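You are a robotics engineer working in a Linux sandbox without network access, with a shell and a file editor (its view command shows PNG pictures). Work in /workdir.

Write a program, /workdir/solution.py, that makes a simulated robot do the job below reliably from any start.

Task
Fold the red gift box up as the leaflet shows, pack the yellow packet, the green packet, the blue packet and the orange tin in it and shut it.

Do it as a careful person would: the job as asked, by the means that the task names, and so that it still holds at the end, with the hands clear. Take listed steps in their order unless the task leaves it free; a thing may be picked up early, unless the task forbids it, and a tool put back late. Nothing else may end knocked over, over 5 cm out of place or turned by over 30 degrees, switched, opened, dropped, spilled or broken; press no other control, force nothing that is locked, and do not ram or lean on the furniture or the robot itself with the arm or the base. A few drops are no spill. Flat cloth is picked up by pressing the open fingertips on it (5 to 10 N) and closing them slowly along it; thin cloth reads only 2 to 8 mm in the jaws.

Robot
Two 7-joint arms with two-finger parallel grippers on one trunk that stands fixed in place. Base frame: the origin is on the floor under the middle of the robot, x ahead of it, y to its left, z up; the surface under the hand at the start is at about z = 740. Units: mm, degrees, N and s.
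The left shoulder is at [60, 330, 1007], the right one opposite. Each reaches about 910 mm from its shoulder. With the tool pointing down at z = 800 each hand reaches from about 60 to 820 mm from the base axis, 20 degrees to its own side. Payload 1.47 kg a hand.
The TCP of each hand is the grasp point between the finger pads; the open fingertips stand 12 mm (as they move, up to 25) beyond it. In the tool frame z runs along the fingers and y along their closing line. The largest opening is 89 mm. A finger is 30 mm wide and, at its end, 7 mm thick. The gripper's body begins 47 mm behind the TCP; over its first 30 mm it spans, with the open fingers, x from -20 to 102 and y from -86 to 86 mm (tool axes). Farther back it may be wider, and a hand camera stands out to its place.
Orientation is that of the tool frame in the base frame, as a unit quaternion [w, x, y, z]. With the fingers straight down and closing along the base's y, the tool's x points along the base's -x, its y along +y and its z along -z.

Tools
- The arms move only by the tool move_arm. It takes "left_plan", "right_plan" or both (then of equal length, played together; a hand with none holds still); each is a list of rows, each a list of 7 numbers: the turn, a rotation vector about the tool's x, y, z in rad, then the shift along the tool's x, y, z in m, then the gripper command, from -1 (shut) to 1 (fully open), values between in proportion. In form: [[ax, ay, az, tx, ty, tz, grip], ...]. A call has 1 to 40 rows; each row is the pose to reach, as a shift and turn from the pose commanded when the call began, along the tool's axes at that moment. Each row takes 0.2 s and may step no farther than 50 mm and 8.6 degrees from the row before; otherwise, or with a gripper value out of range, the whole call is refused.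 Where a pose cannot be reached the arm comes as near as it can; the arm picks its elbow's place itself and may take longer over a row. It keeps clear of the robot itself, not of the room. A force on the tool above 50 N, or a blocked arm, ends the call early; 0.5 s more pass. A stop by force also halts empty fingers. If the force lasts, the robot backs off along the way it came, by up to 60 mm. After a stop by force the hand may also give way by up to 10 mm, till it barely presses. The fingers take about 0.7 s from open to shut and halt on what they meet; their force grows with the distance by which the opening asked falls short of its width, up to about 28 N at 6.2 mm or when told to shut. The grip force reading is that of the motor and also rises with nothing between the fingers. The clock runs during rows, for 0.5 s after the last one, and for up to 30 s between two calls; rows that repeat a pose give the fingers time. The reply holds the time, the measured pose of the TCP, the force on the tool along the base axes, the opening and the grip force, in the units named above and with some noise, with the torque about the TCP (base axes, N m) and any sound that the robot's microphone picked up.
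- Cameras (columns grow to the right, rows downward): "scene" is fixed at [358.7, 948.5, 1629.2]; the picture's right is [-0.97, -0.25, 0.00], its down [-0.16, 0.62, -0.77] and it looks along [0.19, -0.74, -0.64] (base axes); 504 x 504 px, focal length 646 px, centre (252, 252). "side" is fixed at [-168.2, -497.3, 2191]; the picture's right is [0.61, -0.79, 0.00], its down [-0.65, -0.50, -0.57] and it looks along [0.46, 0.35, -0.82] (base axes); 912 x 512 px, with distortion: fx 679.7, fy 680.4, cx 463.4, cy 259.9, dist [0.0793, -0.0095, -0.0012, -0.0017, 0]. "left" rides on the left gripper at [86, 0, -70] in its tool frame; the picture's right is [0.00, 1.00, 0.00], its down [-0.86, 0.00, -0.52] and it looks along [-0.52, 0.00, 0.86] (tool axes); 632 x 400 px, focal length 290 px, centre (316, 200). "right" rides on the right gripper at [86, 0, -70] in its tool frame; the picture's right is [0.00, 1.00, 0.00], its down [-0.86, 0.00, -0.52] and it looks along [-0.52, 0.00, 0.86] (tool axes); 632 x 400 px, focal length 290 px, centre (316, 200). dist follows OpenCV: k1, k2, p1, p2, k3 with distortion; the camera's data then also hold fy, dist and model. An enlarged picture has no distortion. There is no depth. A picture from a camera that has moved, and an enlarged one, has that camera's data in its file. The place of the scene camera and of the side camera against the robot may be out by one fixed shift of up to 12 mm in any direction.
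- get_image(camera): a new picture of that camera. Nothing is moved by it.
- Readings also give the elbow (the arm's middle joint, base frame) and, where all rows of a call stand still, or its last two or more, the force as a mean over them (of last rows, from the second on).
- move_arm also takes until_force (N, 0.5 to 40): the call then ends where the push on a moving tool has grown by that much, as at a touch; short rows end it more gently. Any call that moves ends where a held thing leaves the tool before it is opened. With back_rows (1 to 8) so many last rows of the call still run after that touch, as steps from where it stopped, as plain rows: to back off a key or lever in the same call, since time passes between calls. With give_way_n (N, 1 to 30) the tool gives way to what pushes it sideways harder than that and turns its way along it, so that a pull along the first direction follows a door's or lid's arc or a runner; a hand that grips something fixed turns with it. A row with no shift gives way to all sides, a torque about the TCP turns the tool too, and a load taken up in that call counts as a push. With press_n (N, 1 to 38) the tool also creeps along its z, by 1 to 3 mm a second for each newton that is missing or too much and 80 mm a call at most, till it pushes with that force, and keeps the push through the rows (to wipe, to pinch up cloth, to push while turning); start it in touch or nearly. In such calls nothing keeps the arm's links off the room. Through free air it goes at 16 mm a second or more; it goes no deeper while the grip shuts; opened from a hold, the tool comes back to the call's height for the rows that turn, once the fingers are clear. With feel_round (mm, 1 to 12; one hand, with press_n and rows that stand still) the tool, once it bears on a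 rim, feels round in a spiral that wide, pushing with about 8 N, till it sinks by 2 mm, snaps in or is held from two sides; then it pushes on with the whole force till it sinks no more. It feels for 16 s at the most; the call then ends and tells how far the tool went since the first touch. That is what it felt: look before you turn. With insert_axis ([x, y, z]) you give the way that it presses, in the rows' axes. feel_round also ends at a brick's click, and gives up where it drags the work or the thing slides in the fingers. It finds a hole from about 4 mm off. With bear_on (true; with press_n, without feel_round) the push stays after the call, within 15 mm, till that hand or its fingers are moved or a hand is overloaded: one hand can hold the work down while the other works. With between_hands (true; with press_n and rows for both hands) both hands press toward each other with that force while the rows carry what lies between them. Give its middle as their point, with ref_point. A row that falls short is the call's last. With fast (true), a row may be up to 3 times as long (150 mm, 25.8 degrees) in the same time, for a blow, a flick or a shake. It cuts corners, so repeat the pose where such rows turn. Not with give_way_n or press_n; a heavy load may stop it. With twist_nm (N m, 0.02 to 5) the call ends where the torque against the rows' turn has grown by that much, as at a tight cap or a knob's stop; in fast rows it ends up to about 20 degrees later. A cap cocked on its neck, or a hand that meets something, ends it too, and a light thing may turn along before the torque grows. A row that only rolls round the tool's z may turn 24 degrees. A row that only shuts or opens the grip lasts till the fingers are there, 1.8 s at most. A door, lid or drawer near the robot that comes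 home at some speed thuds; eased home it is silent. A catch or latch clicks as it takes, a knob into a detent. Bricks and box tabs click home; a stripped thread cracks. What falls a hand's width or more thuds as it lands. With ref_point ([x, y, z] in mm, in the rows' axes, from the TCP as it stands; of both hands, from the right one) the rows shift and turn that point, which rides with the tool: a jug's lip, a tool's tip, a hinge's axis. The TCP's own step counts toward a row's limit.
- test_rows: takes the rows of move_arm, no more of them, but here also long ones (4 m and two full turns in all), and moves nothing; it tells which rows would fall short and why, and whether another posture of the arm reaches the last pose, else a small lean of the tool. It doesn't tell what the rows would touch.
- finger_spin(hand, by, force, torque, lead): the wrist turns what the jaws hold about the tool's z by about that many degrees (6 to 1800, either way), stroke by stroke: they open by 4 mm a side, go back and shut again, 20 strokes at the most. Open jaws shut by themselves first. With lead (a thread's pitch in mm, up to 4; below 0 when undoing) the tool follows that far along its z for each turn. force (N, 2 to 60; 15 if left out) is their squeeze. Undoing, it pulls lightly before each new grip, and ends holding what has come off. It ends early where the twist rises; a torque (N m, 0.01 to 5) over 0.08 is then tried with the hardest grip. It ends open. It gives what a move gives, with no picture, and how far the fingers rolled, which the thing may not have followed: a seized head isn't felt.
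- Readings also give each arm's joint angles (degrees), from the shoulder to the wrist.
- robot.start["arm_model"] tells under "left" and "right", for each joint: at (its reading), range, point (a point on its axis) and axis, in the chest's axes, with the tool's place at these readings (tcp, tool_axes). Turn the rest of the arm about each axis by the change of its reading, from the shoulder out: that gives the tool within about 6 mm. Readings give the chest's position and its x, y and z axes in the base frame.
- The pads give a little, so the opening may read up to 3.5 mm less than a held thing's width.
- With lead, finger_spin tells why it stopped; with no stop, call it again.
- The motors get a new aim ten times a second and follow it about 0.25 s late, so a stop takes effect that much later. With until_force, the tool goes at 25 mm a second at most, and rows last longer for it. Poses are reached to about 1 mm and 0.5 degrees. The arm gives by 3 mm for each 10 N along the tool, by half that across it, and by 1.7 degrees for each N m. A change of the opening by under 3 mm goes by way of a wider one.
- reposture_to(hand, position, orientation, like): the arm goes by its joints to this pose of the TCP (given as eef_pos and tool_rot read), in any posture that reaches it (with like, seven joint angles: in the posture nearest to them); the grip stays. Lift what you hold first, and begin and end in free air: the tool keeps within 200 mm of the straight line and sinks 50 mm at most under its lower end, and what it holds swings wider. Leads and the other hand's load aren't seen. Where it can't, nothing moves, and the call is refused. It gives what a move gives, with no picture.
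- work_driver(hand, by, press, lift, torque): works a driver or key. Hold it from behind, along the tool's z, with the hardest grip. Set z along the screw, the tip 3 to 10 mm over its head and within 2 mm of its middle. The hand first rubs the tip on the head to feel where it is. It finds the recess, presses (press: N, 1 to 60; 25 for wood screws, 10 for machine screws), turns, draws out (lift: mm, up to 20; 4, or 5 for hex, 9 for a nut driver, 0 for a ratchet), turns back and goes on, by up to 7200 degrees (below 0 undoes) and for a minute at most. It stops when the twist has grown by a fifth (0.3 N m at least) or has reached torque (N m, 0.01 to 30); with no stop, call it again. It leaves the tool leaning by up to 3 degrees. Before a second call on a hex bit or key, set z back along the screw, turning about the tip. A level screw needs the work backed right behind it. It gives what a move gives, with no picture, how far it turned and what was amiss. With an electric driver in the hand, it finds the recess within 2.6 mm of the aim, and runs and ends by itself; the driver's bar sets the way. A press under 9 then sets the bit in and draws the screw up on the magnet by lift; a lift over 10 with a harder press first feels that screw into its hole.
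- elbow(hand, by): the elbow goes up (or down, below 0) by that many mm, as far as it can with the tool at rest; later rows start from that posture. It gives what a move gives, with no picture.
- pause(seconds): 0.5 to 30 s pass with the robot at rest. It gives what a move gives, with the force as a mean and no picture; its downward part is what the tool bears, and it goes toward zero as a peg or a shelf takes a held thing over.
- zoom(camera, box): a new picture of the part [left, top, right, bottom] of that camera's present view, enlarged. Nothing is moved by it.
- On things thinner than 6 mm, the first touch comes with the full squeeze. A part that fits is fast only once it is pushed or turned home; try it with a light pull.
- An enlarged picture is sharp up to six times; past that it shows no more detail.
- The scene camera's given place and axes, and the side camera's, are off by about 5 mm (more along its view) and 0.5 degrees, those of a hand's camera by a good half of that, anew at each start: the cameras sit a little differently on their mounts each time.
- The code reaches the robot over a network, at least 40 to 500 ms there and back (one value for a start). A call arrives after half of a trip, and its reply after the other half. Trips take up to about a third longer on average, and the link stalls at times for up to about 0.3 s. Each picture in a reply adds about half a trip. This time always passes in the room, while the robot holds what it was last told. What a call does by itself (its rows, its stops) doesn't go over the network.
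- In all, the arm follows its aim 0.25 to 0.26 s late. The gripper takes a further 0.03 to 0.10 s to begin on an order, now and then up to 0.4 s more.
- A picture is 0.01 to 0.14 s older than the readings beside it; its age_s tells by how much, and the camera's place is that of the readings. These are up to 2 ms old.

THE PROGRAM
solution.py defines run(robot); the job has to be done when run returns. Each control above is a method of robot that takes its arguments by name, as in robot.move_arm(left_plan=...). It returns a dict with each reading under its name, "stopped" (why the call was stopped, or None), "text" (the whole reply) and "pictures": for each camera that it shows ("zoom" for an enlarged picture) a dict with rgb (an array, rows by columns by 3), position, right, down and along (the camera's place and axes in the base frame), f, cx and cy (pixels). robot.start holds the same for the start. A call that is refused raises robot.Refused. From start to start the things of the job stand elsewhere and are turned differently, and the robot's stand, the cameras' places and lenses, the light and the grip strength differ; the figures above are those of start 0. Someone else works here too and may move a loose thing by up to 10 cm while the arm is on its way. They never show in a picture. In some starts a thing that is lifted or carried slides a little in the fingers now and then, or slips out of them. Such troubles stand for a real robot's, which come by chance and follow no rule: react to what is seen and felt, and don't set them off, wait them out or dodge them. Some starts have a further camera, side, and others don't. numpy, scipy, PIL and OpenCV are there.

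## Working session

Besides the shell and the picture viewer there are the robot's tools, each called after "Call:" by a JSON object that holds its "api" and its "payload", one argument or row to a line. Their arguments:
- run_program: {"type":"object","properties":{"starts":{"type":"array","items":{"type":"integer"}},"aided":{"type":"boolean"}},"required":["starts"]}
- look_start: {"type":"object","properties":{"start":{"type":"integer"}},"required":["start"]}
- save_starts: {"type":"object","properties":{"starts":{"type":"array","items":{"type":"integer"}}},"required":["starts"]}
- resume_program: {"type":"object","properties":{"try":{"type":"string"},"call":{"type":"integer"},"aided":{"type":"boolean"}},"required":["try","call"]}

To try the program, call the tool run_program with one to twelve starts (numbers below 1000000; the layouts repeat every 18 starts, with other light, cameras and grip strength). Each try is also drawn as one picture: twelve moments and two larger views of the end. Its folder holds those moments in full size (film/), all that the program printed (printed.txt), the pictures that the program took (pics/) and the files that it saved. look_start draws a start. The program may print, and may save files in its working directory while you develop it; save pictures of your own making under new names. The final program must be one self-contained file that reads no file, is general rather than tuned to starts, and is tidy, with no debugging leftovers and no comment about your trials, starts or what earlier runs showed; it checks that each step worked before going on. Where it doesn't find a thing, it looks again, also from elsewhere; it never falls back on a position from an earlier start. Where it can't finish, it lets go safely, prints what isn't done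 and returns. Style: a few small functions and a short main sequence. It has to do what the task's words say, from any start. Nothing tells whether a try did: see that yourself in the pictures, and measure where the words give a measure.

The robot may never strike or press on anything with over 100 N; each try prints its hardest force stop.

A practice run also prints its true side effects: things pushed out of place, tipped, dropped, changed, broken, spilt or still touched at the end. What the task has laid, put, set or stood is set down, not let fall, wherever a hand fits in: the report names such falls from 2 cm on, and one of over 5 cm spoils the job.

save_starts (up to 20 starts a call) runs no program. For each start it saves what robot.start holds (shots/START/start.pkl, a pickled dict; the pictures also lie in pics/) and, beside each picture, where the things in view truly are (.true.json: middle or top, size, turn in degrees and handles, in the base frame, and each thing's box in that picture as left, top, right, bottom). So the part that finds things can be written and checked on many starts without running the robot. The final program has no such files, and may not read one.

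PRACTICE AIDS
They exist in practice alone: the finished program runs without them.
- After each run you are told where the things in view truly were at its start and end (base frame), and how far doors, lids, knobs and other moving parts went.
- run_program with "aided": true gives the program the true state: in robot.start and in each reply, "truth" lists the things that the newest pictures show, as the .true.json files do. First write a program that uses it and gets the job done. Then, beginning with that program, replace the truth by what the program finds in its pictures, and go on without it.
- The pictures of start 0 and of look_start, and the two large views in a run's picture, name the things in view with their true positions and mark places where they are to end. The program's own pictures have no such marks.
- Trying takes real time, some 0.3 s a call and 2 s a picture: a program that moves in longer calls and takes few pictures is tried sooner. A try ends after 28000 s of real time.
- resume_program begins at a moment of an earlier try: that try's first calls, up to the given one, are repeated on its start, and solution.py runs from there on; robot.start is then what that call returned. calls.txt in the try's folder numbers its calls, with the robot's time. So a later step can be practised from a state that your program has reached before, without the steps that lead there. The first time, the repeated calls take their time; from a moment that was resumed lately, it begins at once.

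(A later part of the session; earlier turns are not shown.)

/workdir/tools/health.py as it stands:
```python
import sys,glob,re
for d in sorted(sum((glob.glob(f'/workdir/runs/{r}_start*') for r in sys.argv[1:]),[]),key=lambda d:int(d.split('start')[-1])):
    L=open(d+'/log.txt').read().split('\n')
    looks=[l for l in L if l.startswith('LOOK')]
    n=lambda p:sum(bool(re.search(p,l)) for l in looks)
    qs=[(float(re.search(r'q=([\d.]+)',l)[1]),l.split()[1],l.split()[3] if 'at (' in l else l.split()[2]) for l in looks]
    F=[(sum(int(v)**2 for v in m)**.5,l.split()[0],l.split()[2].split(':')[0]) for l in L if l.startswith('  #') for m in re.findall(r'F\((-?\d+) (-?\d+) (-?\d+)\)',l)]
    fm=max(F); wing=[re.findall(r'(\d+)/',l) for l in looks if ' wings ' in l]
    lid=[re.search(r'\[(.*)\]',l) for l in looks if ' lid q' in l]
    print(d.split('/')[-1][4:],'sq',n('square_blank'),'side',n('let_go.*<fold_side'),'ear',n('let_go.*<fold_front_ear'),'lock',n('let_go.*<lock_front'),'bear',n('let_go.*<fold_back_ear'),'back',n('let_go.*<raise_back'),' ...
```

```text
truly, at the start (base frame, mm): red gift box middle [552.0, 278.0, 741.0], turned -93.0 degrees; yellow packet middle [378.0, 16.0, 749.0], turned -47.0 degrees; red gift box inside top [554.0, 278.0, 743.0], turned -93.0 degrees; green packet middle [478.0, -47.0, 749.0], turned -175.0 degrees; blue packet middle [538.0, 67.0, 749.0], turned -162.0 degrees; orange tin middle [618.0, -42.0, 749.0], turned 82.0 degrees; herb basket middle [519.0, -125.0, 767.0], turned 90.0 degrees; spreader disc middle [414.0, -130.0, 748.0], turned 90.0 degrees; riser stem middle [634.0, -135.0, 822.0], turned 90.0 degrees; red tea plaque middle [384.0, -240.0, 766.0], turned -90.0 degrees; red gift box inner wall middle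 [403.0, 287.0, 741.0], turned to -0.0 degrees (shut 90.0, open 0.0); red gift box wall top middle [431.0, 285.0, 741.0], turned to -0.0 degrees (shut 90.0, open 0.0); red gift box left front ear middle [464.0, 410.0, 741.0], turned to -0.0 degrees (shut 90.0, open 0.0); red gift box front wall middle [458.0, 284.0, 741.0], turned to -0.0 degrees (shut 90.0, open 0.0); red gift box right front ear middle [450.0, 158.0, 741.0], turned to -0.0 degrees (shut 90.0, open 0.0); red gift box right side middle [545.0, 152.0, 741.0], turned to 0.0 degrees (shut 90.0, open 0.0)
truly, at the end (base frame, mm): red gift box middle [409.0, 237.0, 741.0], turned -89.0 degrees; yellow packet middle [444.0, 237.0, 752.0], turned -89.0 degrees; red gift box inside top [411.0, 237.0, 743.0], turned -89.0 degrees; green packet middle [410.0, 297.0, 752.0], turned 1.0 degrees; blue packet middle [410.0, 174.0, 752.0], turned -178.0 degrees; orange tin middle [387.0, 236.0, 752.0], turned 157.0 degrees; red gift box left lid wing middle [412.0, 334.0, 772.0], turned to 90.9 degrees (shut 90.0, open 0.0); red gift box right lid wing middle [415.0, 141.0, 772.0], turned to 93.2 degrees (shut 90.0, open 0.0); red gift box left side middle [408.0, 339.0, 766.0], turned to 89.5 degrees (shut 90.0, open 0.0); red gift box right side middle [411.0, 136.0, 766.0], turned to 89.5 degrees (shut 90.0, open 0.0); red gift box left back ear middle [474.0, 312.0, 766.0], turned to 89.4 degrees (shut 90.0, open 0.0); red gift box right front ear middle [344.0, 164.0, 766.0], turned to 89.6 degrees (shut 90.0, open 0.0); red gift box left front ear middle [342.0, 309.0, 766.0], turned to 89.6 degrees (shut 90.0, open 0.0); red gift box right back ear middle [476.0, 164.0, 766.0], turned to 89.4 degrees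 (shut 90.0, open 0.0); red gift box lid middle [416.0, 237.0, 790.0], turned to 92.7 degrees (shut 90.0, open 0.0); red gift box wall top middle [343.0, 236.0, 790.0], turned to 90.8 degrees (shut 90.0, open 0.0)
truly, parts that move: red gift box inner wall turns from 90 (shut) to 0 (open) degrees: -0 at the start, -0 to 109 on the way, 88.4 at the end; red gift box wall top turns from 90 (shut) to 0 (open) degrees: -0 at the start, -0.1 to 97.6 on the way, 90.8 at the end; red gift box left front ear turns from 90 (shut) to 0 (open) degrees: -0 at the start, -4.4 to 147.3 on the way, 89.6 at the end; red gift box front wall turns from 90 (shut) to 0 (open) degrees: -0 at the start, -0.1 to 90.6 on the way, 89.4 at the end; red gift box right front ear turns from 90 (shut) to 0 (open) degrees: -0 at the start, -0.1 to 146.6 on the way, 89.6 at the end; red gift box right side turns from 90 (shut) to 0 (open) degrees: 0 at the start, 0 to 134 on the way, 89.5 at the end; red gift box back wall turns from 90 (shut) to 0 (open) degrees: -0 at the start, -1.5 to 70.9 on the way, 11.3 at the end; red gift box right back ear turns from 90 (shut) to 0 (open) degrees: 0 at the start, -0.1 to 152.8 on the way, 89.4 at the end

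start 73: the program ran to its end; ended at 796 s after 384 calls; force stops 0; side effects: none; picture: runs/074_start73/film.png
truly, at the start (base frame, mm): red gift box middle [545.0, 238.0, 741.0], turned -79.0 degrees; yellow packet middle [440.0, 5.0, 749.0], turned -23.0 degrees; red gift box inside top [547.0, 239.0, 743.0], turned -79.0 degrees; green packet middle [526.0, 13.0, 749.0], turned -80.0 degrees; blue packet middle [667.0, -24.0, 749.0], turned -27.0 degrees; orange tin middle [799.0, 18.0, 749.0], turned -82.0 degrees; spreader disc middle [464.0, -130.0, 748.0], turned 90.0 degrees; red tea plaque middle [434.0, -240.0, 766.0], turned -90.0 degrees; herb basket middle [569.0, -125.0, 767.0], turned 90.0 degrees; red gift box inner wall middle [399.0, 209.0, 741.0], turned to -0.0 degrees (shut 90.0, open 0.0); riser stem middle [684.0, -135.0, 822.0], turned 90.0 degrees; red gift box wall top middle [426.0, 215.0, 741.0], turned to -0.0 degrees (shut 90.0, open 0.0); red gift box left front ear middle [428.0, 343.0, 741.0], turned to -0.0 degrees (shut 90.0, open 0.0); red gift box front wall middle [454.0, 220.0, 741.0], turned to -0.0 degrees (shut 90.0, open 0.0); red gift box right front ear middle [477.0, 96.0, 741.0], turned to -0.0 degrees (shut 90.0, open 0.0); brass gourd urn middle [586.0, -331.0, 814.0], turned -90.0 degrees
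truly, at the end (base frame, mm): red gift box middle [452.0, 221.0, 741.0], turned -89.0 degrees; yellow packet middle [491.0, 221.0, 752.0], turned -88.0 degrees; red gift box inside top [453.0, 221.0, 743.0], turned -89.0 degrees; green packet middle [450.0, 286.0, 752.0], turned -178.0 degrees; blue packet middle [454.0, 159.0, 752.0], turned 1.0 degrees; orange tin middle [432.0, 221.0, 752.0], turned 39.0 degrees; red gift box left lid wing middle [454.0, 318.0, 772.0], turned to 89.9 degrees (shut 90.0, open 0.0); red gift box right lid wing middle [457.0, 124.0, 772.0], turned to 92.0 degrees (shut 90.0, open 0.0); red gift box left side middle [450.0, 322.0, 766.0], turned to 89.5 degrees (shut 90.0, open 0.0); red gift box right side middle [453.0, 119.0, 766.0], turned to 89.5 degrees (shut 90.0, open 0.0); red gift box left front ear middle [384.0, 292.0, 766.0], turned to 89.6 degrees (shut 90.0, open 0.0); red gift box left back ear middle [516.0, 296.0, 766.0], turned to 89.4 degrees (shut 90.0, open 0.0); red gift box right front ear middle [387.0, 147.0, 766.0], turned to 89.6 degrees (shut 90.0, open 0.0); red gift box right back ear middle [519.0, 148.0, 766.0], turned to 89.4 degrees (shut 90.0, open 0.0); red gift box lid middle [459.0, 221.0, 790.0], turned to 92.6 degrees (shut 90.0, open 0.0); red gift box wall top middle [385.0, 220.0, 791.0], turned to 89.3 degrees (shut 90.0, open 0.0)
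truly, parts that move: red gift box inner wall turns from 90 (shut) to 0 (open) degrees: -0 at the start, -0 to 123.1 on the way, 89.9 at the end; red gift box wall top turns from 90 (shut) to 0 (open) degrees: -0 at the start, -0 to 93.1 on the way, 89.3 at the end; red gift box left front ear turns from 90 (shut) to 0 (open) degrees: -0 at the start, -1.8 to 148.3 on the way, 89.6 at the end; red gift box front wall turns from 90 (shut) to 0 (open) degrees: -0 at the start, -0.1 to 90.8 on the way, 89.4 at the end; red gift box right front ear turns from 90 (shut) to 0 (open) degrees: -0 at the start, -0 to 145.6 on the way, 89.6 at the end; red gift box left side turns from 90 (shut) to 0 (open) degrees: 0 at the start, 0 to 135.3 on the way, 89.5 at the end; red gift box right side turns from 90 (shut) to 0 (open) degrees: 0 at the start, 0 to 134.1 on the way, 89.5 at the end; red gift box back wall turns from 90 (shut) to 0 (open) degrees: -0 at the start, -1.9 to 69.7 on the way, 12 at the end

start 76: the program ran to its end; ended at 847 s after 392 calls; force stops 0; side effects: none; picture: runs/074_start76/film.png
truly, at the start (base frame, mm): red gift box middle [481.0, 223.0, 741.0], turned -85.0 degrees; yellow packet middle [459.0, -12.0, 749.0], turned 104.0 degrees; red gift box inside top [483.0, 223.0, 743.0], turned -85.0 degrees; green packet middle [567.0, -30.0, 749.0], turned -92.0 degrees; blue packet middle [657.0, -52.0, 749.0], turned -76.0 degrees; orange tin middle [755.0, 28.0, 749.0], turned -158.0 degrees; spreader disc middle [464.0, -130.0, 748.0], turned 90.0 degrees; red tea plaque middle [434.0, -240.0, 766.0], turned -90.0 degrees; herb basket middle [569.0, -125.0, 767.0], turned 90.0 degrees; red gift box front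 wall middle [388.0, 215.0, 741.0], turned to -0.0 degrees (shut 90.0, open 0.0); red gift box wall top middle [360.0, 213.0, 741.0], turned to -0.0 degrees (shut 90.0, open 0.0); red gift box left front ear middle [377.0, 341.0, 741.0], turned to -0.0 degrees (shut 90.0, open 0.0); red gift box inner wall middle [333.0, 211.0, 741.0], turned to -0.0 degrees (shut 90.0, open 0.0); red gift box left side middle [471.0, 349.0, 741.0], turned to 0.0 degrees (shut 90.0, open 0.0); riser stem middle [684.0, -135.0, 822.0], turned 90.0 degrees; red gift box right front ear middle [397.0, 90.0, 741.0], turned to -0.0 degrees (shut 90.0, open 0.0)
truly, at the end (base frame, mm): red gift box middle [443.0, 218.0, 741.0], turned -90.0 degrees; yellow packet middle [481.0, 218.0, 752.0], turned -90.0 degrees; red gift box inside top [445.0, 218.0, 743.0], turned -90.0 degrees; green packet middle [444.0, 280.0, 752.0], turned -2.0 degrees; blue packet middle [446.0, 151.0, 752.0], turned 0.0 degrees; orange tin middle [425.0, 219.0, 752.0], turned -26.0 degrees; red gift box left lid wing middle [448.0, 315.0, 772.0], turned to 92.4 degrees (shut 90.0, open 0.0); red gift box right lid wing middle [448.0, 122.0, 772.0], turned to 92.3 degrees (shut 90.0, open 0.0); red gift box left side middle [443.0, 320.0, 766.0], turned to 89.5 degrees (shut 90.0, open 0.0); red gift box right side middle [444.0, 117.0, 766.0], turned to 89.5 degrees (shut 90.0, open 0.0); red gift box left back ear middle [509.0, 293.0, 766.0], turned to 89.4 degrees (shut 90.0, open 0.0); red gift box left front ear middle [377.0, 291.0, 766.0], turned to 89.6 degrees (shut 90.0, open 0.0); red gift box right front ear middle [378.0, 146.0, 766.0], turned to 89.6 degrees (shut 90.0, open 0.0); red gift box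 right back ear middle [509.0, 144.0, 766.0], turned to 89.4 degrees (shut 90.0, open 0.0); red gift box lid middle [451.0, 218.0, 790.0], turned to 92.7 degrees (shut 90.0, open 0.0); red gift box wall top middle [377.0, 218.0, 790.0], turned to 91.1 degrees (shut 90.0, open 0.0)
truly, parts that move: red gift box front wall turns from 90 (shut) to 0 (open) degrees: -0 at the start, -0.1 to 90.6 on the way, 89.4 at the end; red gift box wall top turns from 90 (shut) to 0 (open) degrees: -0 at the start, -0.1 to 97.9 on the way, 91.1 at the end; red gift box left front ear turns from 90 (shut) to 0 (open) degrees: -0 at the start, -4.9 to 147.2 on the way, 89.6 at the end; red gift box inner wall turns from 90 (shut) to 0 (open) degrees: -0 at the start, -0 to 109.1 on the way, 88 at the end; red gift box left side turns from 90 (shut) to 0 (open) degrees: 0 at the start, 0 to 136.9 on the way, 89.5 at the end; red gift box right front ear turns from 90 (shut) to 0 (open) degrees: -0 at the start, -1.1 to 146.9 on the way, 89.6 at the end; red gift box right side turns from 90 (shut) to 0 (open) degrees: 0 at the start, 0 to 134.8 on the way, 89.5 at the end; red gift box back wall turns from 90 (shut) to 0 (open) degrees: -0 at the start, -1.5 to 70.7 on the way, 11.4 at the end
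```

```bash
cd /workdir && python tools/health.py 074; tools/lk 074 'FAIL|!!' 150 | grep -v 'heard: click, click$'
```

```text
start48 sq 2 side 2 ear 2 lock 1 bear 2 back 1 wings 92/93 flap 1 plans 4 lid 87.5+91.7 minq 0.92 let_go:690<fold_wings F39 press_ridge
start49 sq 5 side 2 ear 2 lock 1 bear 2 back 1 wings 90/91 flap 1 plans 4 lid 87.+92.4 minq 0.89 fold_flap:1048<fold_lid F38 bear_down
start50 sq 6 side 2 ear 2 lock 1 bear 2 back 1 wings 93/96 flap 1 plans 4 lid 86.6+92.8 minq 0.87 fold_flap:1048<fold_lid F42 roll_front
start51 sq 5 side 2 ear 2 lock 1 bear 2 back 1 wings 90/95 flap 1 plans 5 lid 86.4+92.8 minq 0.89 fold_flap:1048<fold_lid F39 bear_down
start52 sq 3 side 2 ear 2 lock 1 bear 2 back 1 wings 91/88 flap 1 plans 6 lid 87.5+91.6 minq 0.91 fold_flap:1048<fold_lid F38 bear_down
start53 sq 6 side 2 ear 2 lock 1 bear 2 back 1 wings 88/93 flap 1 plans 5 lid 87.+104.6 minq 0.91 put_in:1294<pack F40 bear_down
start55 sq 2 side 2 ear 2 lock 1 bear 2 back 1 wings 89/94 flap 1 plans 35 lid minq 0.9 fold_wings:1020<fold_lid F38 press_ridge
start58 sq 3 side 2 ear 2 lock 1 bear 2 back 1 wings 90/89 flap 1 plans 4 lid 87.5+91.5 minq 0.92 let_go:690<fold_wings F38 bear_down
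start60 sq 2 side 2 ear 2 lock 1 bear 2 back 1 wings 90/95 flap 1 plans 7 lid 87.3+91.8 minq 0.89 hold_floor:680<lock_front F38 bear_down
start66 sq 2 side 2 ear 2 lock 1 bear 2 back 1 wings 91/93 flap 1 plans 4 lid 86.1+119.9 minq 0.91 lid F39 lock_front
start73 sq 2 side 2 ear 2 lock 1 bear 2 back 1 wings 89/92 flap 1 plans 4 lid 87.2+92.1 minq 0.88 sweep_wing:998<fold_wings F38 ease
start76 sq 3 side 2 ear 2 lock 1 bear 2 back 1 wings 89/94 flap 1 plans 4 lid 87.+92.1 minq 0.83 wings F39 bear_down
== 074_start48
== 074_start49
!! #146 roll_front:805<lock_front stopped in row 9 (right hand): the held thing left the tool; the commanded pose is now the measured one
== 074_start50
== 074_start51
!! #371 carry:1273<put_in stopped in row 11 (right hand): the held thing left the tool; the commanded pose is now the measured one
== 074_start52
== 074_start53
!! #154 roll_front:805<lock_front stopped in row 9 (right hand): the held thing left the tool; the commanded pose is now the measured one
!! #155 roll_front:805<lock_front stopped in row 1 (right hand): the held thing left the tool; the commanded pose is now the measured one
== 074_start55
!! #380 refused reposture_to it found no way there; nothing moved pick_up:1238<put_in
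!! #381 pick_up:1238<put_in right hand out of reach, approached as far as the arm can: row 2 (row 2: the arm is stretched; short by 7.0 mm and 2.0 deg
!! #382 pick_up:1238<put_in right hand out of reach, approached as far as the arm can: row 1 (row 1: the arm is stretched; short by 15.0 mm and 4.0 de
!! #383 pick_up:1239<put_in right hand out of reach, approached as far as the arm can: row 1 (row 1: the arm is stretched; short by 20.0 mm and 2.0 de
!! #384 pick_up:1239<put_in right hand out of reach, approached as far as the arm can: row 1 (row 1: the arm is stretched; short by 20.0 mm and 2.0 de
!! #385 pick_up:1239<put_in right hand out of reach, approached as far as the arm can: row 1 (row 1: the arm is stretched; short by 20.0 mm and 2.0 de
!! #387 pick_up:1249<put_in right hand out of reach, approached as far as the arm can: row 1 (row 1: the arm is stretched; short by 16.0 mm and 1.0 de
!! #388 pick_up:1249<put_in right hand out of reach, approached as far as the arm can: row 1 (row 1: the arm is stretched; short by 11.0 mm and 1.0 de
!! #389 pick_up:1249<put_in right hand out of reach, approached as far as the arm can: row 1 (row 1: the arm is stretched; short by 19.0 mm and 2.0 de
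!! #390 pick_up:1249<put_in right hand out of reach, approached as far as the arm can: row 1 (row 1: the arm is stretched; short by 23.0 mm and 2.0 de
!! #391 pick_up:1250<put_in right hand out of reach, approached as far as the arm can: row 1 (row 1: the arm is stretched; short by 17.0 mm and 1.0 de
!! #392 pick_up:1250<put_in right hand out of reach, approached as far as the arm can: row 1 (row 1: the arm is stretched; short by 12.0 mm and 1.0 de
!! #393 pick_up:1250<put_in right hand out of reach, approached as far as the arm can: row 1 (row 1: the arm is stretched; short by 21.0 mm and 1.0 de
!! #394 pick_up:1250<put_in right hand out of reach, approached as far as the arm can: row 1 (row 1: the arm is stretched; short by 23.0 mm and 1.0 de
!! #397 pick_up:1255<put_in right hand out of reach, approached as far as the arm can: row 1 (row 1: the arm is stretched; short by 15.0 mm and 1.0 de
!! #398 pick_up:1255<put_in right hand out of reach, approached as far as the arm can: row 1 (row 1: the arm is stretched; short by 18.0 mm and 1.0 de
!! #399 pick_up:1255<put_in right hand out of reach, approached as far as the arm can: row 1 (row 1: the arm is stretched; short by 16.0 mm and 1.0 de
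!! #400 pick_up:1256<put_in right hand out of reach, approached as far as the arm can: row 1 (row 1: the arm is stretched; short by 27.0 mm and 3.0 de
!! #402 refused reposture_to it found no way there; nothing moved pick_up:1238<put_in
!! #403 pick_up:1238<put_in right hand out of reach, approached as far as the arm can: row 1 (row 1: the arm is stretched; short by 24.0 mm and 3.0 de
!! #404 pick_up:1239<put_in right hand out of reach, approached as far as the arm can: row 1 (row 1: the arm is stretched; short by 21.0 mm and 1.0 de
!! #405 pick_up:1239<put_in right hand out of reach, approached as far as the arm can: row 1 (row 1: the arm is stretched; short by 17.0 mm and 1.0 de
!! #406 pick_up:1239<put_in right hand out of reach, approached as far as the arm can: row 1 (row 1: the arm is stretched; short by 18.0 mm and 1.0 de
!! #408 pick_up:1249<put_in right hand out of reach, approached as far as the arm can: row 1 (row 1: the arm is stretched; short by 17.0 mm and 0.0 de
!! #409 pick_up:1249<put_in right hand out of reach, approached as far as the arm can: row 1 (row 1: the arm is stretched; short by 12.0 mm and 0.0 de
!! #410 pick_up:1249<put_in right hand out of reach, approached as far as the arm can: row 1 (row 1: the arm is stretched; short by 21.0 mm and 0.0 de
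!! #411 pick_up:1249<put_in right hand out of reach, approached as far as the arm can: row 1 (row 1: the arm is stretched; short by 21.0 mm and 0.0 de
!! #412 pick_up:1250<put_in right hand out of reach, approached as far as the arm can: row 1 (row 1: the arm is stretched; short by 13.0 mm and 0.0 de
!! #413 pick_up:1250<put_in right hand out of reach, approached as far as the arm can: row 1 (row 1: the arm is stretched; short by 9.0 mm and 0.0 deg
!! #414 pick_up:1250<put_in right hand out of reach, approached as far as the arm can: row 1 (row 1: the arm is stretched; short by 23.0 mm and 0.0 de
!! #415 pick_up:1250<put_in right hand out of reach, approached as far as the arm can: row 1 (row 1: the arm is stretched; short by 22.0 mm and 0.0 de
!! #418 pick_up:1255<put_in right hand out of reach, approached as far as the arm can: row 1 (row 1: the arm is stretched; short by 11.0 mm and 0.0 de
!! #419 pick_up:1255<put_in right hand out of reach, approached as far as the arm can: row 1 (row 1: the arm is stretched; short by 16.0 mm and 0.0 de
!! #420 pick_up:1255<put_in right hand out of reach, approached as far as the arm can: row 1 (row 1: the arm is stretched; short by 28.0 mm and 0.0 de
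!! #421 pick_up:1256<put_in right hand out of reach, approached as far as the arm can: row 1 (row 1: the arm is stretched; short by 27.0 mm and 1.0 de
!! #423 refused reposture_to it found no way there; nothing moved pick_up:1238<put_in
!! #424 pick_up:1238<put_in right hand out of reach, approached as far as the arm can: row 1 (row 1: the arm is stretched; short by 24.0 mm and 1.0 de
!! #425 pick_up:1239<put_in right hand out of reach, approached as far as the arm can: row 1 (row 1: the arm is stretched; short by 21.0 mm and 0.0 de
!! #426 pick_up:1239<put_in right hand out of reach, approached as far as the arm can: row 1 (row 1: the arm is stretched; short by 17.0 mm and 0.0 de
!! #427 pick_up:1239<put_in right hand out of reach, approached as far as the arm can: row 1 (row 1: the arm is stretched; short by 16.0 mm and 0.0 de
!! #429 pick_up:1249<put_in right hand out of reach, approached as far as the arm can: row 1 (row 1: the arm is stretched; short by 18.0 mm and 0.0 de
!! #430 pick_up:1249<put_in right hand out of reach, approached as far as the arm can: row 1 (row 1: the arm is stretched; short by 11.0 mm and 0.0 de
!! #431 pick_up:1249<put_in right hand out of reach, approached as far as the arm can: row 1 (row 1: the arm is stretched; short by 27.0 mm and 1.0 de
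!! #432 pick_up:1249<put_in right hand out of reach, approached as far as the arm can: row 1 (row 1: the arm is stretched; short by 19.0 mm and 0.0 de
!! #433 pick_up:1250<put_in right hand out of reach, approached as far as the arm can: row 1 (row 1: the arm is stretched; short by 19.0 mm and 0.0 de
!! #434 pick_up:1250<put_in right hand out of reach, approached as far as the arm can: row 1 (row 1: the arm is stretched; short by 11.0 mm and 0.0 de
!! #435 pick_up:1250<put_in right hand out of reach, approached as far as the arm can: row 1 (row 1: the arm is stretched; short by 24.0 mm and 0.0 de
!! #436 pick_up:1250<put_in right hand out of reach, approached as far as the arm can: row 1 (row 1: the arm is stretched; short by 23.0 mm and 0.0 de
!! #439 pick_up:1255<put_in right hand out of reach, approached as far as the arm can: row 1 (row 1: the arm is stretched; short by 15.0 mm and 0.0 de
!! #440 pick_up:1255<put_in right hand out of reach, approached as far as the arm can: row 1 (row 1: the arm is stretched; short by 16.0 mm and 0.0 de
!! #441 pick_up:1255<put_in right hand out of reach, approached as far as the arm can: row 1 (row 1: the arm is stretched; short by 19.0 mm and 0.0 de
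!! #442 pick_up:1256<put_in right hand out of reach, approached as far as the arm can: row 1 (row 1: the arm is stretched; short by 26.0 mm and 0.0 de
!! #444 look_down:1219<<genexpr> right hand out of reach, approached as far as the arm can: row 1 (row 1: the arm is stretched; short by 8.0 mm and 0.
!! #450 refused reposture_to it found no way there; nothing moved pick_up:1238<put_in
!! #451 pick_up:1238<put_in right hand out of reach, approached as far as the arm can: row 5 (row 5: the arm is stretched; short by 10.0 mm and 7.0 de
!! #452 pick_up:1238<put_in right hand out of reach, approached as far as the arm can: row 1 (row 1: the arm is stretched; short by 6.0 mm and 4.0 deg
!! #453 pick_up:1238<put_in right hand out of reach, approached as far as the arm can: row 1 (row 1: the arm is stretched; short by 7.0 mm and 5.0 deg
!! #454 pick_up:1238<put_in right hand out of reach, approached as far as the arm can: row 1 (row 1: the arm is stretched; short by 6.0 mm and 3.0 deg
!! #455 pick_up:1239<put_in right hand out of reach, approached as far as the arm can: row 1 (row 1: the arm is stretched; short by 17.0 mm and 4.0 de
!! #456 pick_up:1239<put_in right hand out of reach, approached as far as the arm can: row 1 (row 1: the arm is stretched; short by 17.0 mm and 4.0 de
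!! #457 pick_up:1239<put_in right hand out of reach, approached as far as the arm can: row 1 (row 1: the arm is stretched; short by 19.0 mm and 5.0 de
!! #459 pick_up:1249<put_in right hand out of reach, approached as far as the arm can: row 1 (row 1: the arm is stretched; short by 18.0 mm and 3.0 de
!! #460 pick_up:1249<put_in right hand out of reach, approached as far as the arm can: row 1 (row 1: the arm is stretched; short by 12.0 mm and 2.0 de
!! #461 pick_up:1249<put_in right hand out of reach, approached as far as the arm can: row 1 (row 1: the arm is stretched; short by 12.0 mm and 2.0 de
!! #462 pick_up:1249<put_in right hand out of reach, approached as far as the arm can: row 1 (row 1: the arm is stretched; short by 18.0 mm and 3.0 de
!! #463 pick_up:1250<put_in right hand out of reach, approached as far as the arm can: row 1 (row 1: the arm is stretched; short by 18.0 mm and 2.0 de
!! #464 pick_up:1250<put_in right hand out of reach, approached as far as the arm can: row 1 (row 1: the arm is stretched; short by 16.0 mm and 2.0 de
!! #465 pick_up:1250<put_in right hand out of reach, approached as far as the arm can: row 1 (row 1: the arm is stretched; short by 16.0 mm and 2.0 de
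!! #466 pick_up:1250<put_in right hand out of reach, approached as far as the arm can: row 1 (row 1: the arm is stretched; short by 23.0 mm and 2.0 de
!! #469 pick_up:1255<put_in right hand out of reach, approached as far as the arm can: row 1 (row 1: the arm is stretched; short by 9.0 mm and 1.0 deg
!! #470 pick_up:1255<put_in right hand out of reach, approached as far as the arm can: row 1 (row 1: the arm is stretched; short by 17.0 mm and 2.0 de
!! #471 pick_up:1255<put_in right hand out of reach, approached as far as the arm can: row 1 (row 1: the arm is stretched; short by 18.0 mm and 2.0 de
!! #472 pick_up:1256<put_in right hand out of reach, approached as far as the arm can: row 1 (row 1: the arm is stretched; short by 26.0 mm and 6.0 de
!! #474 refused reposture_to it found no way there; nothing moved pick_up:1238<put_in
!! #475 pick_up:1238<put_in right hand out of reach, approached as far as the arm can: row 1 (row 1: the arm is stretched; short by 23.0 mm and 6.0 de
!! #476 pick_up:1239<put_in right hand out of reach, approached as far as the arm can: row 1 (row 1: the arm is stretched; short by 21.0 mm and 2.0 de
!! #477 pick_up:1239<put_in right hand out of reach, approached as far as the arm can: row 1 (row 1: the arm is stretched; short by 19.0 mm and 1.0 de
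!! #478 pick_up:1239<put_in right hand out of reach, approached as far as the arm can: row 1 (row 1: the arm is stretched; short by 18.0 mm and 1.0 de
!! #480 pick_up:1249<put_in right hand out of reach, approached as far as the arm can: row 1 (row 1: the arm is stretched; short by 16.0 mm and 1.0 de
!! #481 pick_up:1249<put_in right hand out of reach, approached as far as the arm can: row 1 (row 1: the arm is stretched; short by 12.0 mm and 1.0 de
!! #482 pick_up:1249<put_in right hand out of reach, approached as far as the arm can: row 1 (row 1: the arm is stretched; short by 20.0 mm and 1.0 de
!! #483 pick_up:1249<put_in right hand out of reach, approached as far as the arm can: row 1 (row 1: the arm is stretched; short by 18.0 mm and 1.0 de
!! #484 pick_up:1250<put_in right hand out of reach, approached as far as the arm can: row 1 (row 1: the arm is stretched; short by 12.0 mm and 1.0 de
!! #485 pick_up:1250<put_in right hand out of reach, approached as far as the arm can: row 1 (row 1: the arm is stretched; short by 15.0 mm and 1.0 de
!! #486 pick_up:1250<put_in right hand out of reach, approached as far as the arm can: row 1 (row 1: the arm is stretched; short by 24.0 mm and 1.0 de
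!! #487 pick_up:1250<put_in right hand out of reach, approached as far as the arm can: row 1 (row 1: the arm is stretched; short by 21.0 mm and 1.0 de
!! #490 pick_up:1255<put_in right hand out of reach, approached as far as the arm can: row 1 (row 1: the arm is stretched; short by 15.0 mm and 1.0 de
< truncated lines 112-433 >
...reach, approached as far as the arm can: row 1 (row 1: the arm is stretched; short by 17.0 mm and 0.0 de
!! #896 pick_up:1255<put_in right hand out of reach, approached as far as the arm can: row 1 (row 1: the arm is stretched; short by 17.0 mm and 0.0 de
!! #897 pick_up:1256<put_in right hand out of reach, approached as far as the arm can: row 1 (row 1: the arm is stretched; short by 27.0 mm and 1.0 de
!! #898 look_down:1218<<genexpr> right hand out of reach, approached as far as the arm can: row 3 (row 3: the arm is stretched; short by 10.0 mm and 0
!! #899 look_down:1219<<genexpr> right hand out of reach, approached as far as the arm can: row 1 (row 1: the arm is stretched; short by 6.0 mm and 0.
!! #905 refused reposture_to it found no way there; nothing moved pick_up:1238<put_in
!! #906 pick_up:1238<put_in right hand out of reach, approached as far as the arm can: row 5 (row 5: the arm is stretched; short by 10.0 mm and 7.0 de
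!! #907 pick_up:1238<put_in right hand out of reach, approached as far as the arm can: row 1 (row 1: the arm is stretched; short by 8.0 mm and 6.0 deg
!! #908 pick_up:1238<put_in right hand out of reach, approached as far as the arm can: row 1 (row 1: the arm is stretched; short by 8.0 mm and 5.0 deg
!! #909 pick_up:1238<put_in right hand out of reach, approached as far as the arm can: row 1 (row 1: the arm is stretched; short by 7.0 mm and 5.0 deg
!! #910 pick_up:1239<put_in right hand out of reach, approached as far as the arm can: row 1 (row 1: the arm is stretched; short by 11.0 mm and 3.0 de
!! #911 pick_up:1239<put_in right hand out of reach, approached as far as the arm can: row 1 (row 1: the arm is stretched; short by 8.0 mm and 2.0 deg
!! #912 pick_up:1239<put_in right hand out of reach, approached as far as the arm can: row 1 (row 1: the arm is stretched; short by 18.0 mm and 5.0 de
!! #913 pick_up:1239<put_in right hand out of reach, approached as far as the arm can: row 1 (row 1: the arm is stretched; short by 19.0 mm and 5.0 de
!! #915 pick_up:1249<put_in right hand out of reach, approached as far as the arm can: row 1 (row 1: the arm is stretched; short by 10.0 mm and 1.0 de
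!! #916 pick_up:1249<put_in right hand out of reach, approached as far as the arm can: row 1 (row 1: the arm is stretched; short by 9.0 mm and 1.0 deg
!! #917 pick_up:1249<put_in right hand out of reach, approached as far as the arm can: row 1 (row 1: the arm is stretched; short by 18.0 mm and 3.0 de
!! #918 pick_up:1249<put_in right hand out of reach, approached as far as the arm can: row 1 (row 1: the arm is stretched; short by 20.0 mm and 3.0 de
!! #919 pick_up:1250<put_in right hand out of reach, approached as far as the arm can: row 1 (row 1: the arm is stretched; short by 18.0 mm and 2.0 de
!! #920 pick_up:1250<put_in right hand out of reach, approached as far as the arm can: row 1 (row 1: the arm is stretched; short by 11.0 mm and 1.0 de
!! #921 pick_up:1250<put_in right hand out of reach, approached as far as the arm can: row 1 (row 1: the arm is stretched; short by 24.0 mm and 3.0 de
!! #922 pick_up:1250<put_in right hand out of reach, approached as far as the arm can: row 1 (row 1: the arm is stretched; short by 22.0 mm and 3.0 de
!! #925 pick_up:1255<put_in right hand out of reach, approached as far as the arm can: row 1 (row 1: the arm is stretched; short by 15.0 mm and 2.0 de
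!! #926 pick_up:1255<put_in right hand out of reach, approached as far as the arm can: row 1 (row 1: the arm is stretched; short by 18.0 mm and 2.0 de
!! #927 pick_up:1255<put_in right hand out of reach, approached as far as the arm can: row 1 (row 1: the arm is stretched; short by 20.0 mm and 2.0 de
!! #928 pick_up:1256<put_in right hand out of reach, approached as far as the arm can: row 1 (row 1: the arm is stretched; short by 24.0 mm and 7.0 de
!! #929 pick_up:1237<put_in right hand out of reach, approached as far as the arm can: row 3 (row 3: the arm is stretched; short by 18.0 mm and 0.0 de
!! #930 refused reposture_to it found no way there; nothing moved pick_up:1238<put_in
!! #931 pick_up:1238<put_in right hand out of reach, approached as far as the arm can: row 1 (row 1: the arm is stretched; short by 29.0 mm and 7.0 de
!! #932 pick_up:1239<put_in right hand out of reach, approached as far as the arm can: row 1 (row 1: the arm is stretched; short by 25.0 mm and 3.0 de
!! #933 pick_up:1239<put_in right hand out of reach, approached as far as the arm can: row 1 (row 1: the arm is stretched; short by 22.0 mm and 3.0 de
!! #935 pick_up:1249<put_in right hand out of reach, approached as far as the arm can: row 1 (row 1: the arm is stretched; short by 12.0 mm and 1.0 de
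!! #936 pick_up:1249<put_in right hand out of reach, approached as far as the arm can: row 1 (row 1: the arm is stretched; short by 13.0 mm and 1.0 de
!! #937 pick_up:1249<put_in right hand out of reach, approached as far as the arm can: row 1 (row 1: the arm is stretched; short by 19.0 mm and 1.0 de
!! #938 pick_up:1249<put_in right hand out of reach, approached as far as the arm can: row 1 (row 1: the arm is stretched; short by 19.0 mm and 1.0 de
!! #939 pick_up:1250<put_in right hand out of reach, approached as far as the arm can: row 1 (row 1: the arm is stretched; short by 12.0 mm and 0.0 de
!! #940 pick_up:1250<put_in right hand out of reach, approached as far as the arm can: row 1 (row 1: the arm is stretched; short by 14.0 mm and 1.0 de
!! #941 pick_up:1250<put_in right hand out of reach, approached as far as the arm can: row 1 (row 1: the arm is stretched; short by 22.0 mm and 1.0 de
!! #942 pick_up:1250<put_in right hand out of reach, approached as far as the arm can: row 1 (row 1: the arm is stretched; short by 19.0 mm and 1.0 de
!! #945 pick_up:1255<put_in right hand out of reach, approached as far as the arm can: row 1 (row 1: the arm is stretched; short by 13.0 mm and 0.0 de
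!! #946 pick_up:1255<put_in right hand out of reach, approached as far as the arm can: row 1 (row 1: the arm is stretched; short by 15.0 mm and 1.0 de
!! #947 pick_up:1255<put_in right hand out of reach, approached as far as the arm can: row 1 (row 1: the arm is stretched; short by 28.0 mm and 1.0 de
!! #948 pick_up:1256<put_in right hand out of reach, approached as far as the arm can: row 1 (row 1: the arm is stretched; short by 28.0 mm and 2.0 de
!! #950 refused reposture_to it found no way there; nothing moved pick_up:1238<put_in
!! #951 pick_up:1238<put_in right hand out of reach, approached as far as the arm can: row 1 (row 1: the arm is stretched; short by 27.0 mm and 2.0 de
!! #952 pick_up:1239<put_in right hand out of reach, approached as far as the arm can: row 1 (row 1: the arm is stretched; short by 21.0 mm and 1.0 de
!! #953 pick_up:1239<put_in right hand out of reach, approached as far as the arm can: row 1 (row 1: the arm is stretched; short by 15.0 mm and 0.0 de
!! #954 pick_up:1239<put_in right hand out of reach, approached as far as the arm can: row 1 (row 1: the arm is stretched; short by 19.0 mm and 1.0 de
!! #956 pick_up:1249<put_in right hand out of reach, approached as far as the arm can: row 1 (row 1: the arm is stretched; short by 9.0 mm and 0.0 deg
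!! #957 pick_up:1249<put_in right hand out of reach, approached as far as the arm can: row 1 (row 1: the arm is stretched; short by 9.0 mm and 0.0 deg
!! #958 pick_up:1249<put_in right hand out of reach, approached as far as the arm can: row 1 (row 1: the arm is stretched; short by 19.0 mm and 0.0 de
!! #959 pick_up:1249<put_in right hand out of reach, approached as far as the arm can: row 1 (row 1: the arm is stretched; short by 19.0 mm and 0.0 de
!! #960 pick_up:1250<put_in right hand out of reach, approached as far as the arm can: row 1 (row 1: the arm is stretched; short by 19.0 mm and 0.0 de
!! #961 pick_up:1250<put_in right hand out of reach, approached as far as the arm can: row 1 (row 1: the arm is stretched; short by 17.0 mm and 0.0 de
!! #962 pick_up:1250<put_in right hand out of reach, approached as far as the arm can: row 1 (row 1: the arm is stretched; short by 21.0 mm and 0.0 de
!! #963 pick_up:1250<put_in right hand out of reach, approached as far as the arm can: row 1 (row 1: the arm is stretched; short by 20.0 mm and 0.0 de
!! #966 pick_up:1255<put_in right hand out of reach, approached as far as the arm can: row 1 (row 1: the arm is stretched; short by 14.0 mm and 0.0 de
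!! #967 pick_up:1255<put_in right hand out of reach, approached as far as the arm can: row 1 (row 1: the arm is stretched; short by 15.0 mm and 0.0 de
!! #968 pick_up:1255<put_in right hand out of reach, approached as far as the arm can: row 1 (row 1: the arm is stretched; short by 28.0 mm and 0.0 de
!! #969 pick_up:1256<put_in right hand out of reach, approached as far as the arm can: row 1 (row 1: the arm is stretched; short by 26.0 mm and 1.0 de
!! #971 refused reposture_to it found no way there; nothing moved pick_up:1238<put_in
!! #972 pick_up:1238<put_in right hand out of reach, approached as far as the arm can: row 1 (row 1: the arm is stretched; short by 23.0 mm and 1.0 de
!! #973 pick_up:1239<put_in right hand out of reach, approached as far as the arm can: row 1 (row 1: the arm is stretched; short by 20.0 mm and 0.0 de
!! #974 pick_up:1239<put_in right hand out of reach, approached as far as the arm can: row 1 (row 1: the arm is stretched; short by 17.0 mm and 0.0 de
!! #975 pick_up:1239<put_in right hand out of reach, approached as far as the arm can: row 1 (row 1: the arm is stretched; short by 19.0 mm and 0.0 de
!! #977 pick_up:1249<put_in right hand out of reach, approached as far as the arm can: row 1 (row 1: the arm is stretched; short by 18.0 mm and 1.0 de
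!! #978 pick_up:1249<put_in right hand out of reach, approached as far as the arm can: row 1 (row 1: the arm is stretched; short by 11.0 mm and 0.0 de
!! #979 pick_up:1249<put_in right hand out of reach, approached as far as the arm can: row 1 (row 1: the arm is stretched; short by 21.0 mm and 1.0 de
!! #980 pick_up:1249<put_in right hand out of reach, approached as far as the arm can: row 1 (row 1: the arm is stretched; short by 20.0 mm and 1.0 de
!! #981 pick_up:1250<put_in right hand out of reach, approached as far as the arm can: row 1 (row 1: the arm is stretched; short by 19.0 mm and 0.0 de
!! #982 pick_up:1250<put_in right hand out of reach, approached as far as the arm can: row 1 (row 1: the arm is stretched; short by 17.0 mm and 0.0 de
!! #983 pick_up:1250<put_in right hand out of reach, approached as far as the arm can: row 1 (row 1: the arm is stretched; short by 16.0 mm and 0.0 de
!! #984 pick_up:1250<put_in right hand out of reach, approached as far as the arm can: row 1 (row 1: the arm is stretched; short by 23.0 mm and 1.0 de
!! #987 pick_up:1255<put_in right hand out of reach, approached as far as the arm can: row 1 (row 1: the arm is stretched; short by 10.0 mm and 0.0 de
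!! #988 pick_up:1255<put_in right hand out of reach, approached as far as the arm can: row 1 (row 1: the arm is stretched; short by 16.0 mm and 0.0 de
!! #989 pick_up:1255<put_in right hand out of reach, approached as far as the arm can: row 1 (row 1: the arm is stretched; short by 19.0 mm and 0.0 de
!! #990 pick_up:1256<put_in right hand out of reach, approached as far as the arm can: row 1 (row 1: the arm is stretched; short by 26.0 mm and 1.0 de
!! #992 refused reposture_to it found no way there; nothing moved pick_up:1238<put_in
!! #993 pick_up:1238<put_in right hand out of reach, approached as far as the arm can: row 1 (row 1: the arm is stretched; short by 22.0 mm and 1.0 de
!! #994 pick_up:1239<put_in right hand out of reach, approached as far as the arm can: row 1 (row 1: the arm is stretched; short by 19.0 mm and 0.0 de
!! #995 pick_up:1239<put_in right hand out of reach, approached as far as the arm can: row 1 (row 1: the arm is stretched; short by 19.0 mm and 0.0 de
!! #996 pick_up:1239<put_in right hand out of reach, approached as far as the arm can: row 1 (row 1: the arm is stretched; short by 20.0 mm and 0.0 de
!! #998 pick_up:1249<put_in right hand out of reach, approached as far as the arm can: row 1 (row 1: the arm is stretched; short by 18.0 mm and 0.0 de
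!! #999 pick_up:1249<put_in right hand out of reach, approached as far as the arm can: row 1 (row 1: the arm is stretched; short by 11.0 mm and 0.0 de
!! #1000 pick_up:1249<put_in right hand out of reach, approached as far as the arm can: row 1 (row 1: the arm is stretched; short by 20.0 mm and 0.0 d
!! #1001 pick_up:1249<put_in right hand out of reach, approached as far as the arm can: row 1 (row 1: the arm is stretched; short by 18.0 mm and 0.0 d
!! #1002 pick_up:1250<put_in right hand out of reach, approached as far as the arm can: row 1 (row 1: the arm is stretched; short by 12.0 mm and 0.0 d
!! #1003 pick_up:1250<put_in right hand out of reach, approached as far as the arm can: row 1 (row 1: the arm is stretched; short by 10.0 mm and 0.0 d
!! #1004 pick_up:1250<put_in right hand out of reach, approached as far as the arm can: row 1 (row 1: the arm is stretched; short by 18.0 mm and 0.0 d
!! #1005 pick_up:1250<put_in right hand out of reach, approached as far as the arm can: row 1 (row 1: the arm is stretched; short by 20.0 mm and 0.0 d
!! #1008 pick_up:1255<put_in right hand out of reach, approached as far as the arm can: row 1 (row 1: the arm is stretched; short by 11.0 mm and 0.0 d
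!! #1009 pick_up:1255<put_in right hand out of reach, approached as far as the arm can: row 1 (row 1: the arm is stretched; short by 16.0 mm and 0.0 d
!! #1010 pick_up:1255<put_in right hand out of reach, approached as far as the arm can: row 1 (row 1: the arm is stretched; short by 26.0 mm and 0.0 d
!! #1011 pick_up:1256<put_in right hand out of reach, approached as far as the arm can: row 1 (row 1: the arm is stretched; short by 14.0 mm and 0.0 d
!! #1012 pick_up:1256<put_in right hand out of reach, approached as far as the arm can: row 1 (row 1: the arm is stretched; short by 30.0 mm and 1.0 d
!! #1014 look_down:1219<<genexpr> right hand out of reach, approached as far as the arm can: row 1 (row 1: the arm is stretched; short by 8.0 mm and 0
FAILED the orange tin is not in the box
== 074_start58
== 074_start60
!! #123 squeeze_walls:819<lock_front stopped in row 5 (right hand): the held thing left the tool; the commanded pose is now the measured one
!! #296 carry:1273<put_in stopped in row 8 (right hand): the held thing left the tool; the commanded pose is now the measured one
== 074_start66
!! #124 squeeze_walls:819<lock_front stopped in row 5 (right hand): the held thing left the tool; the commanded pose is now the measured one
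!! #125 squeeze_walls:819<lock_front stopped in row 2 (right hand): the held thing left the tool; the commanded pose is now the measured one
== 074_start73
== 074_start76
!! #130 roll_front:805<lock_front stopped in row 9 (right hand): the held thing left the tool; the commanded pose is now the measured one
```

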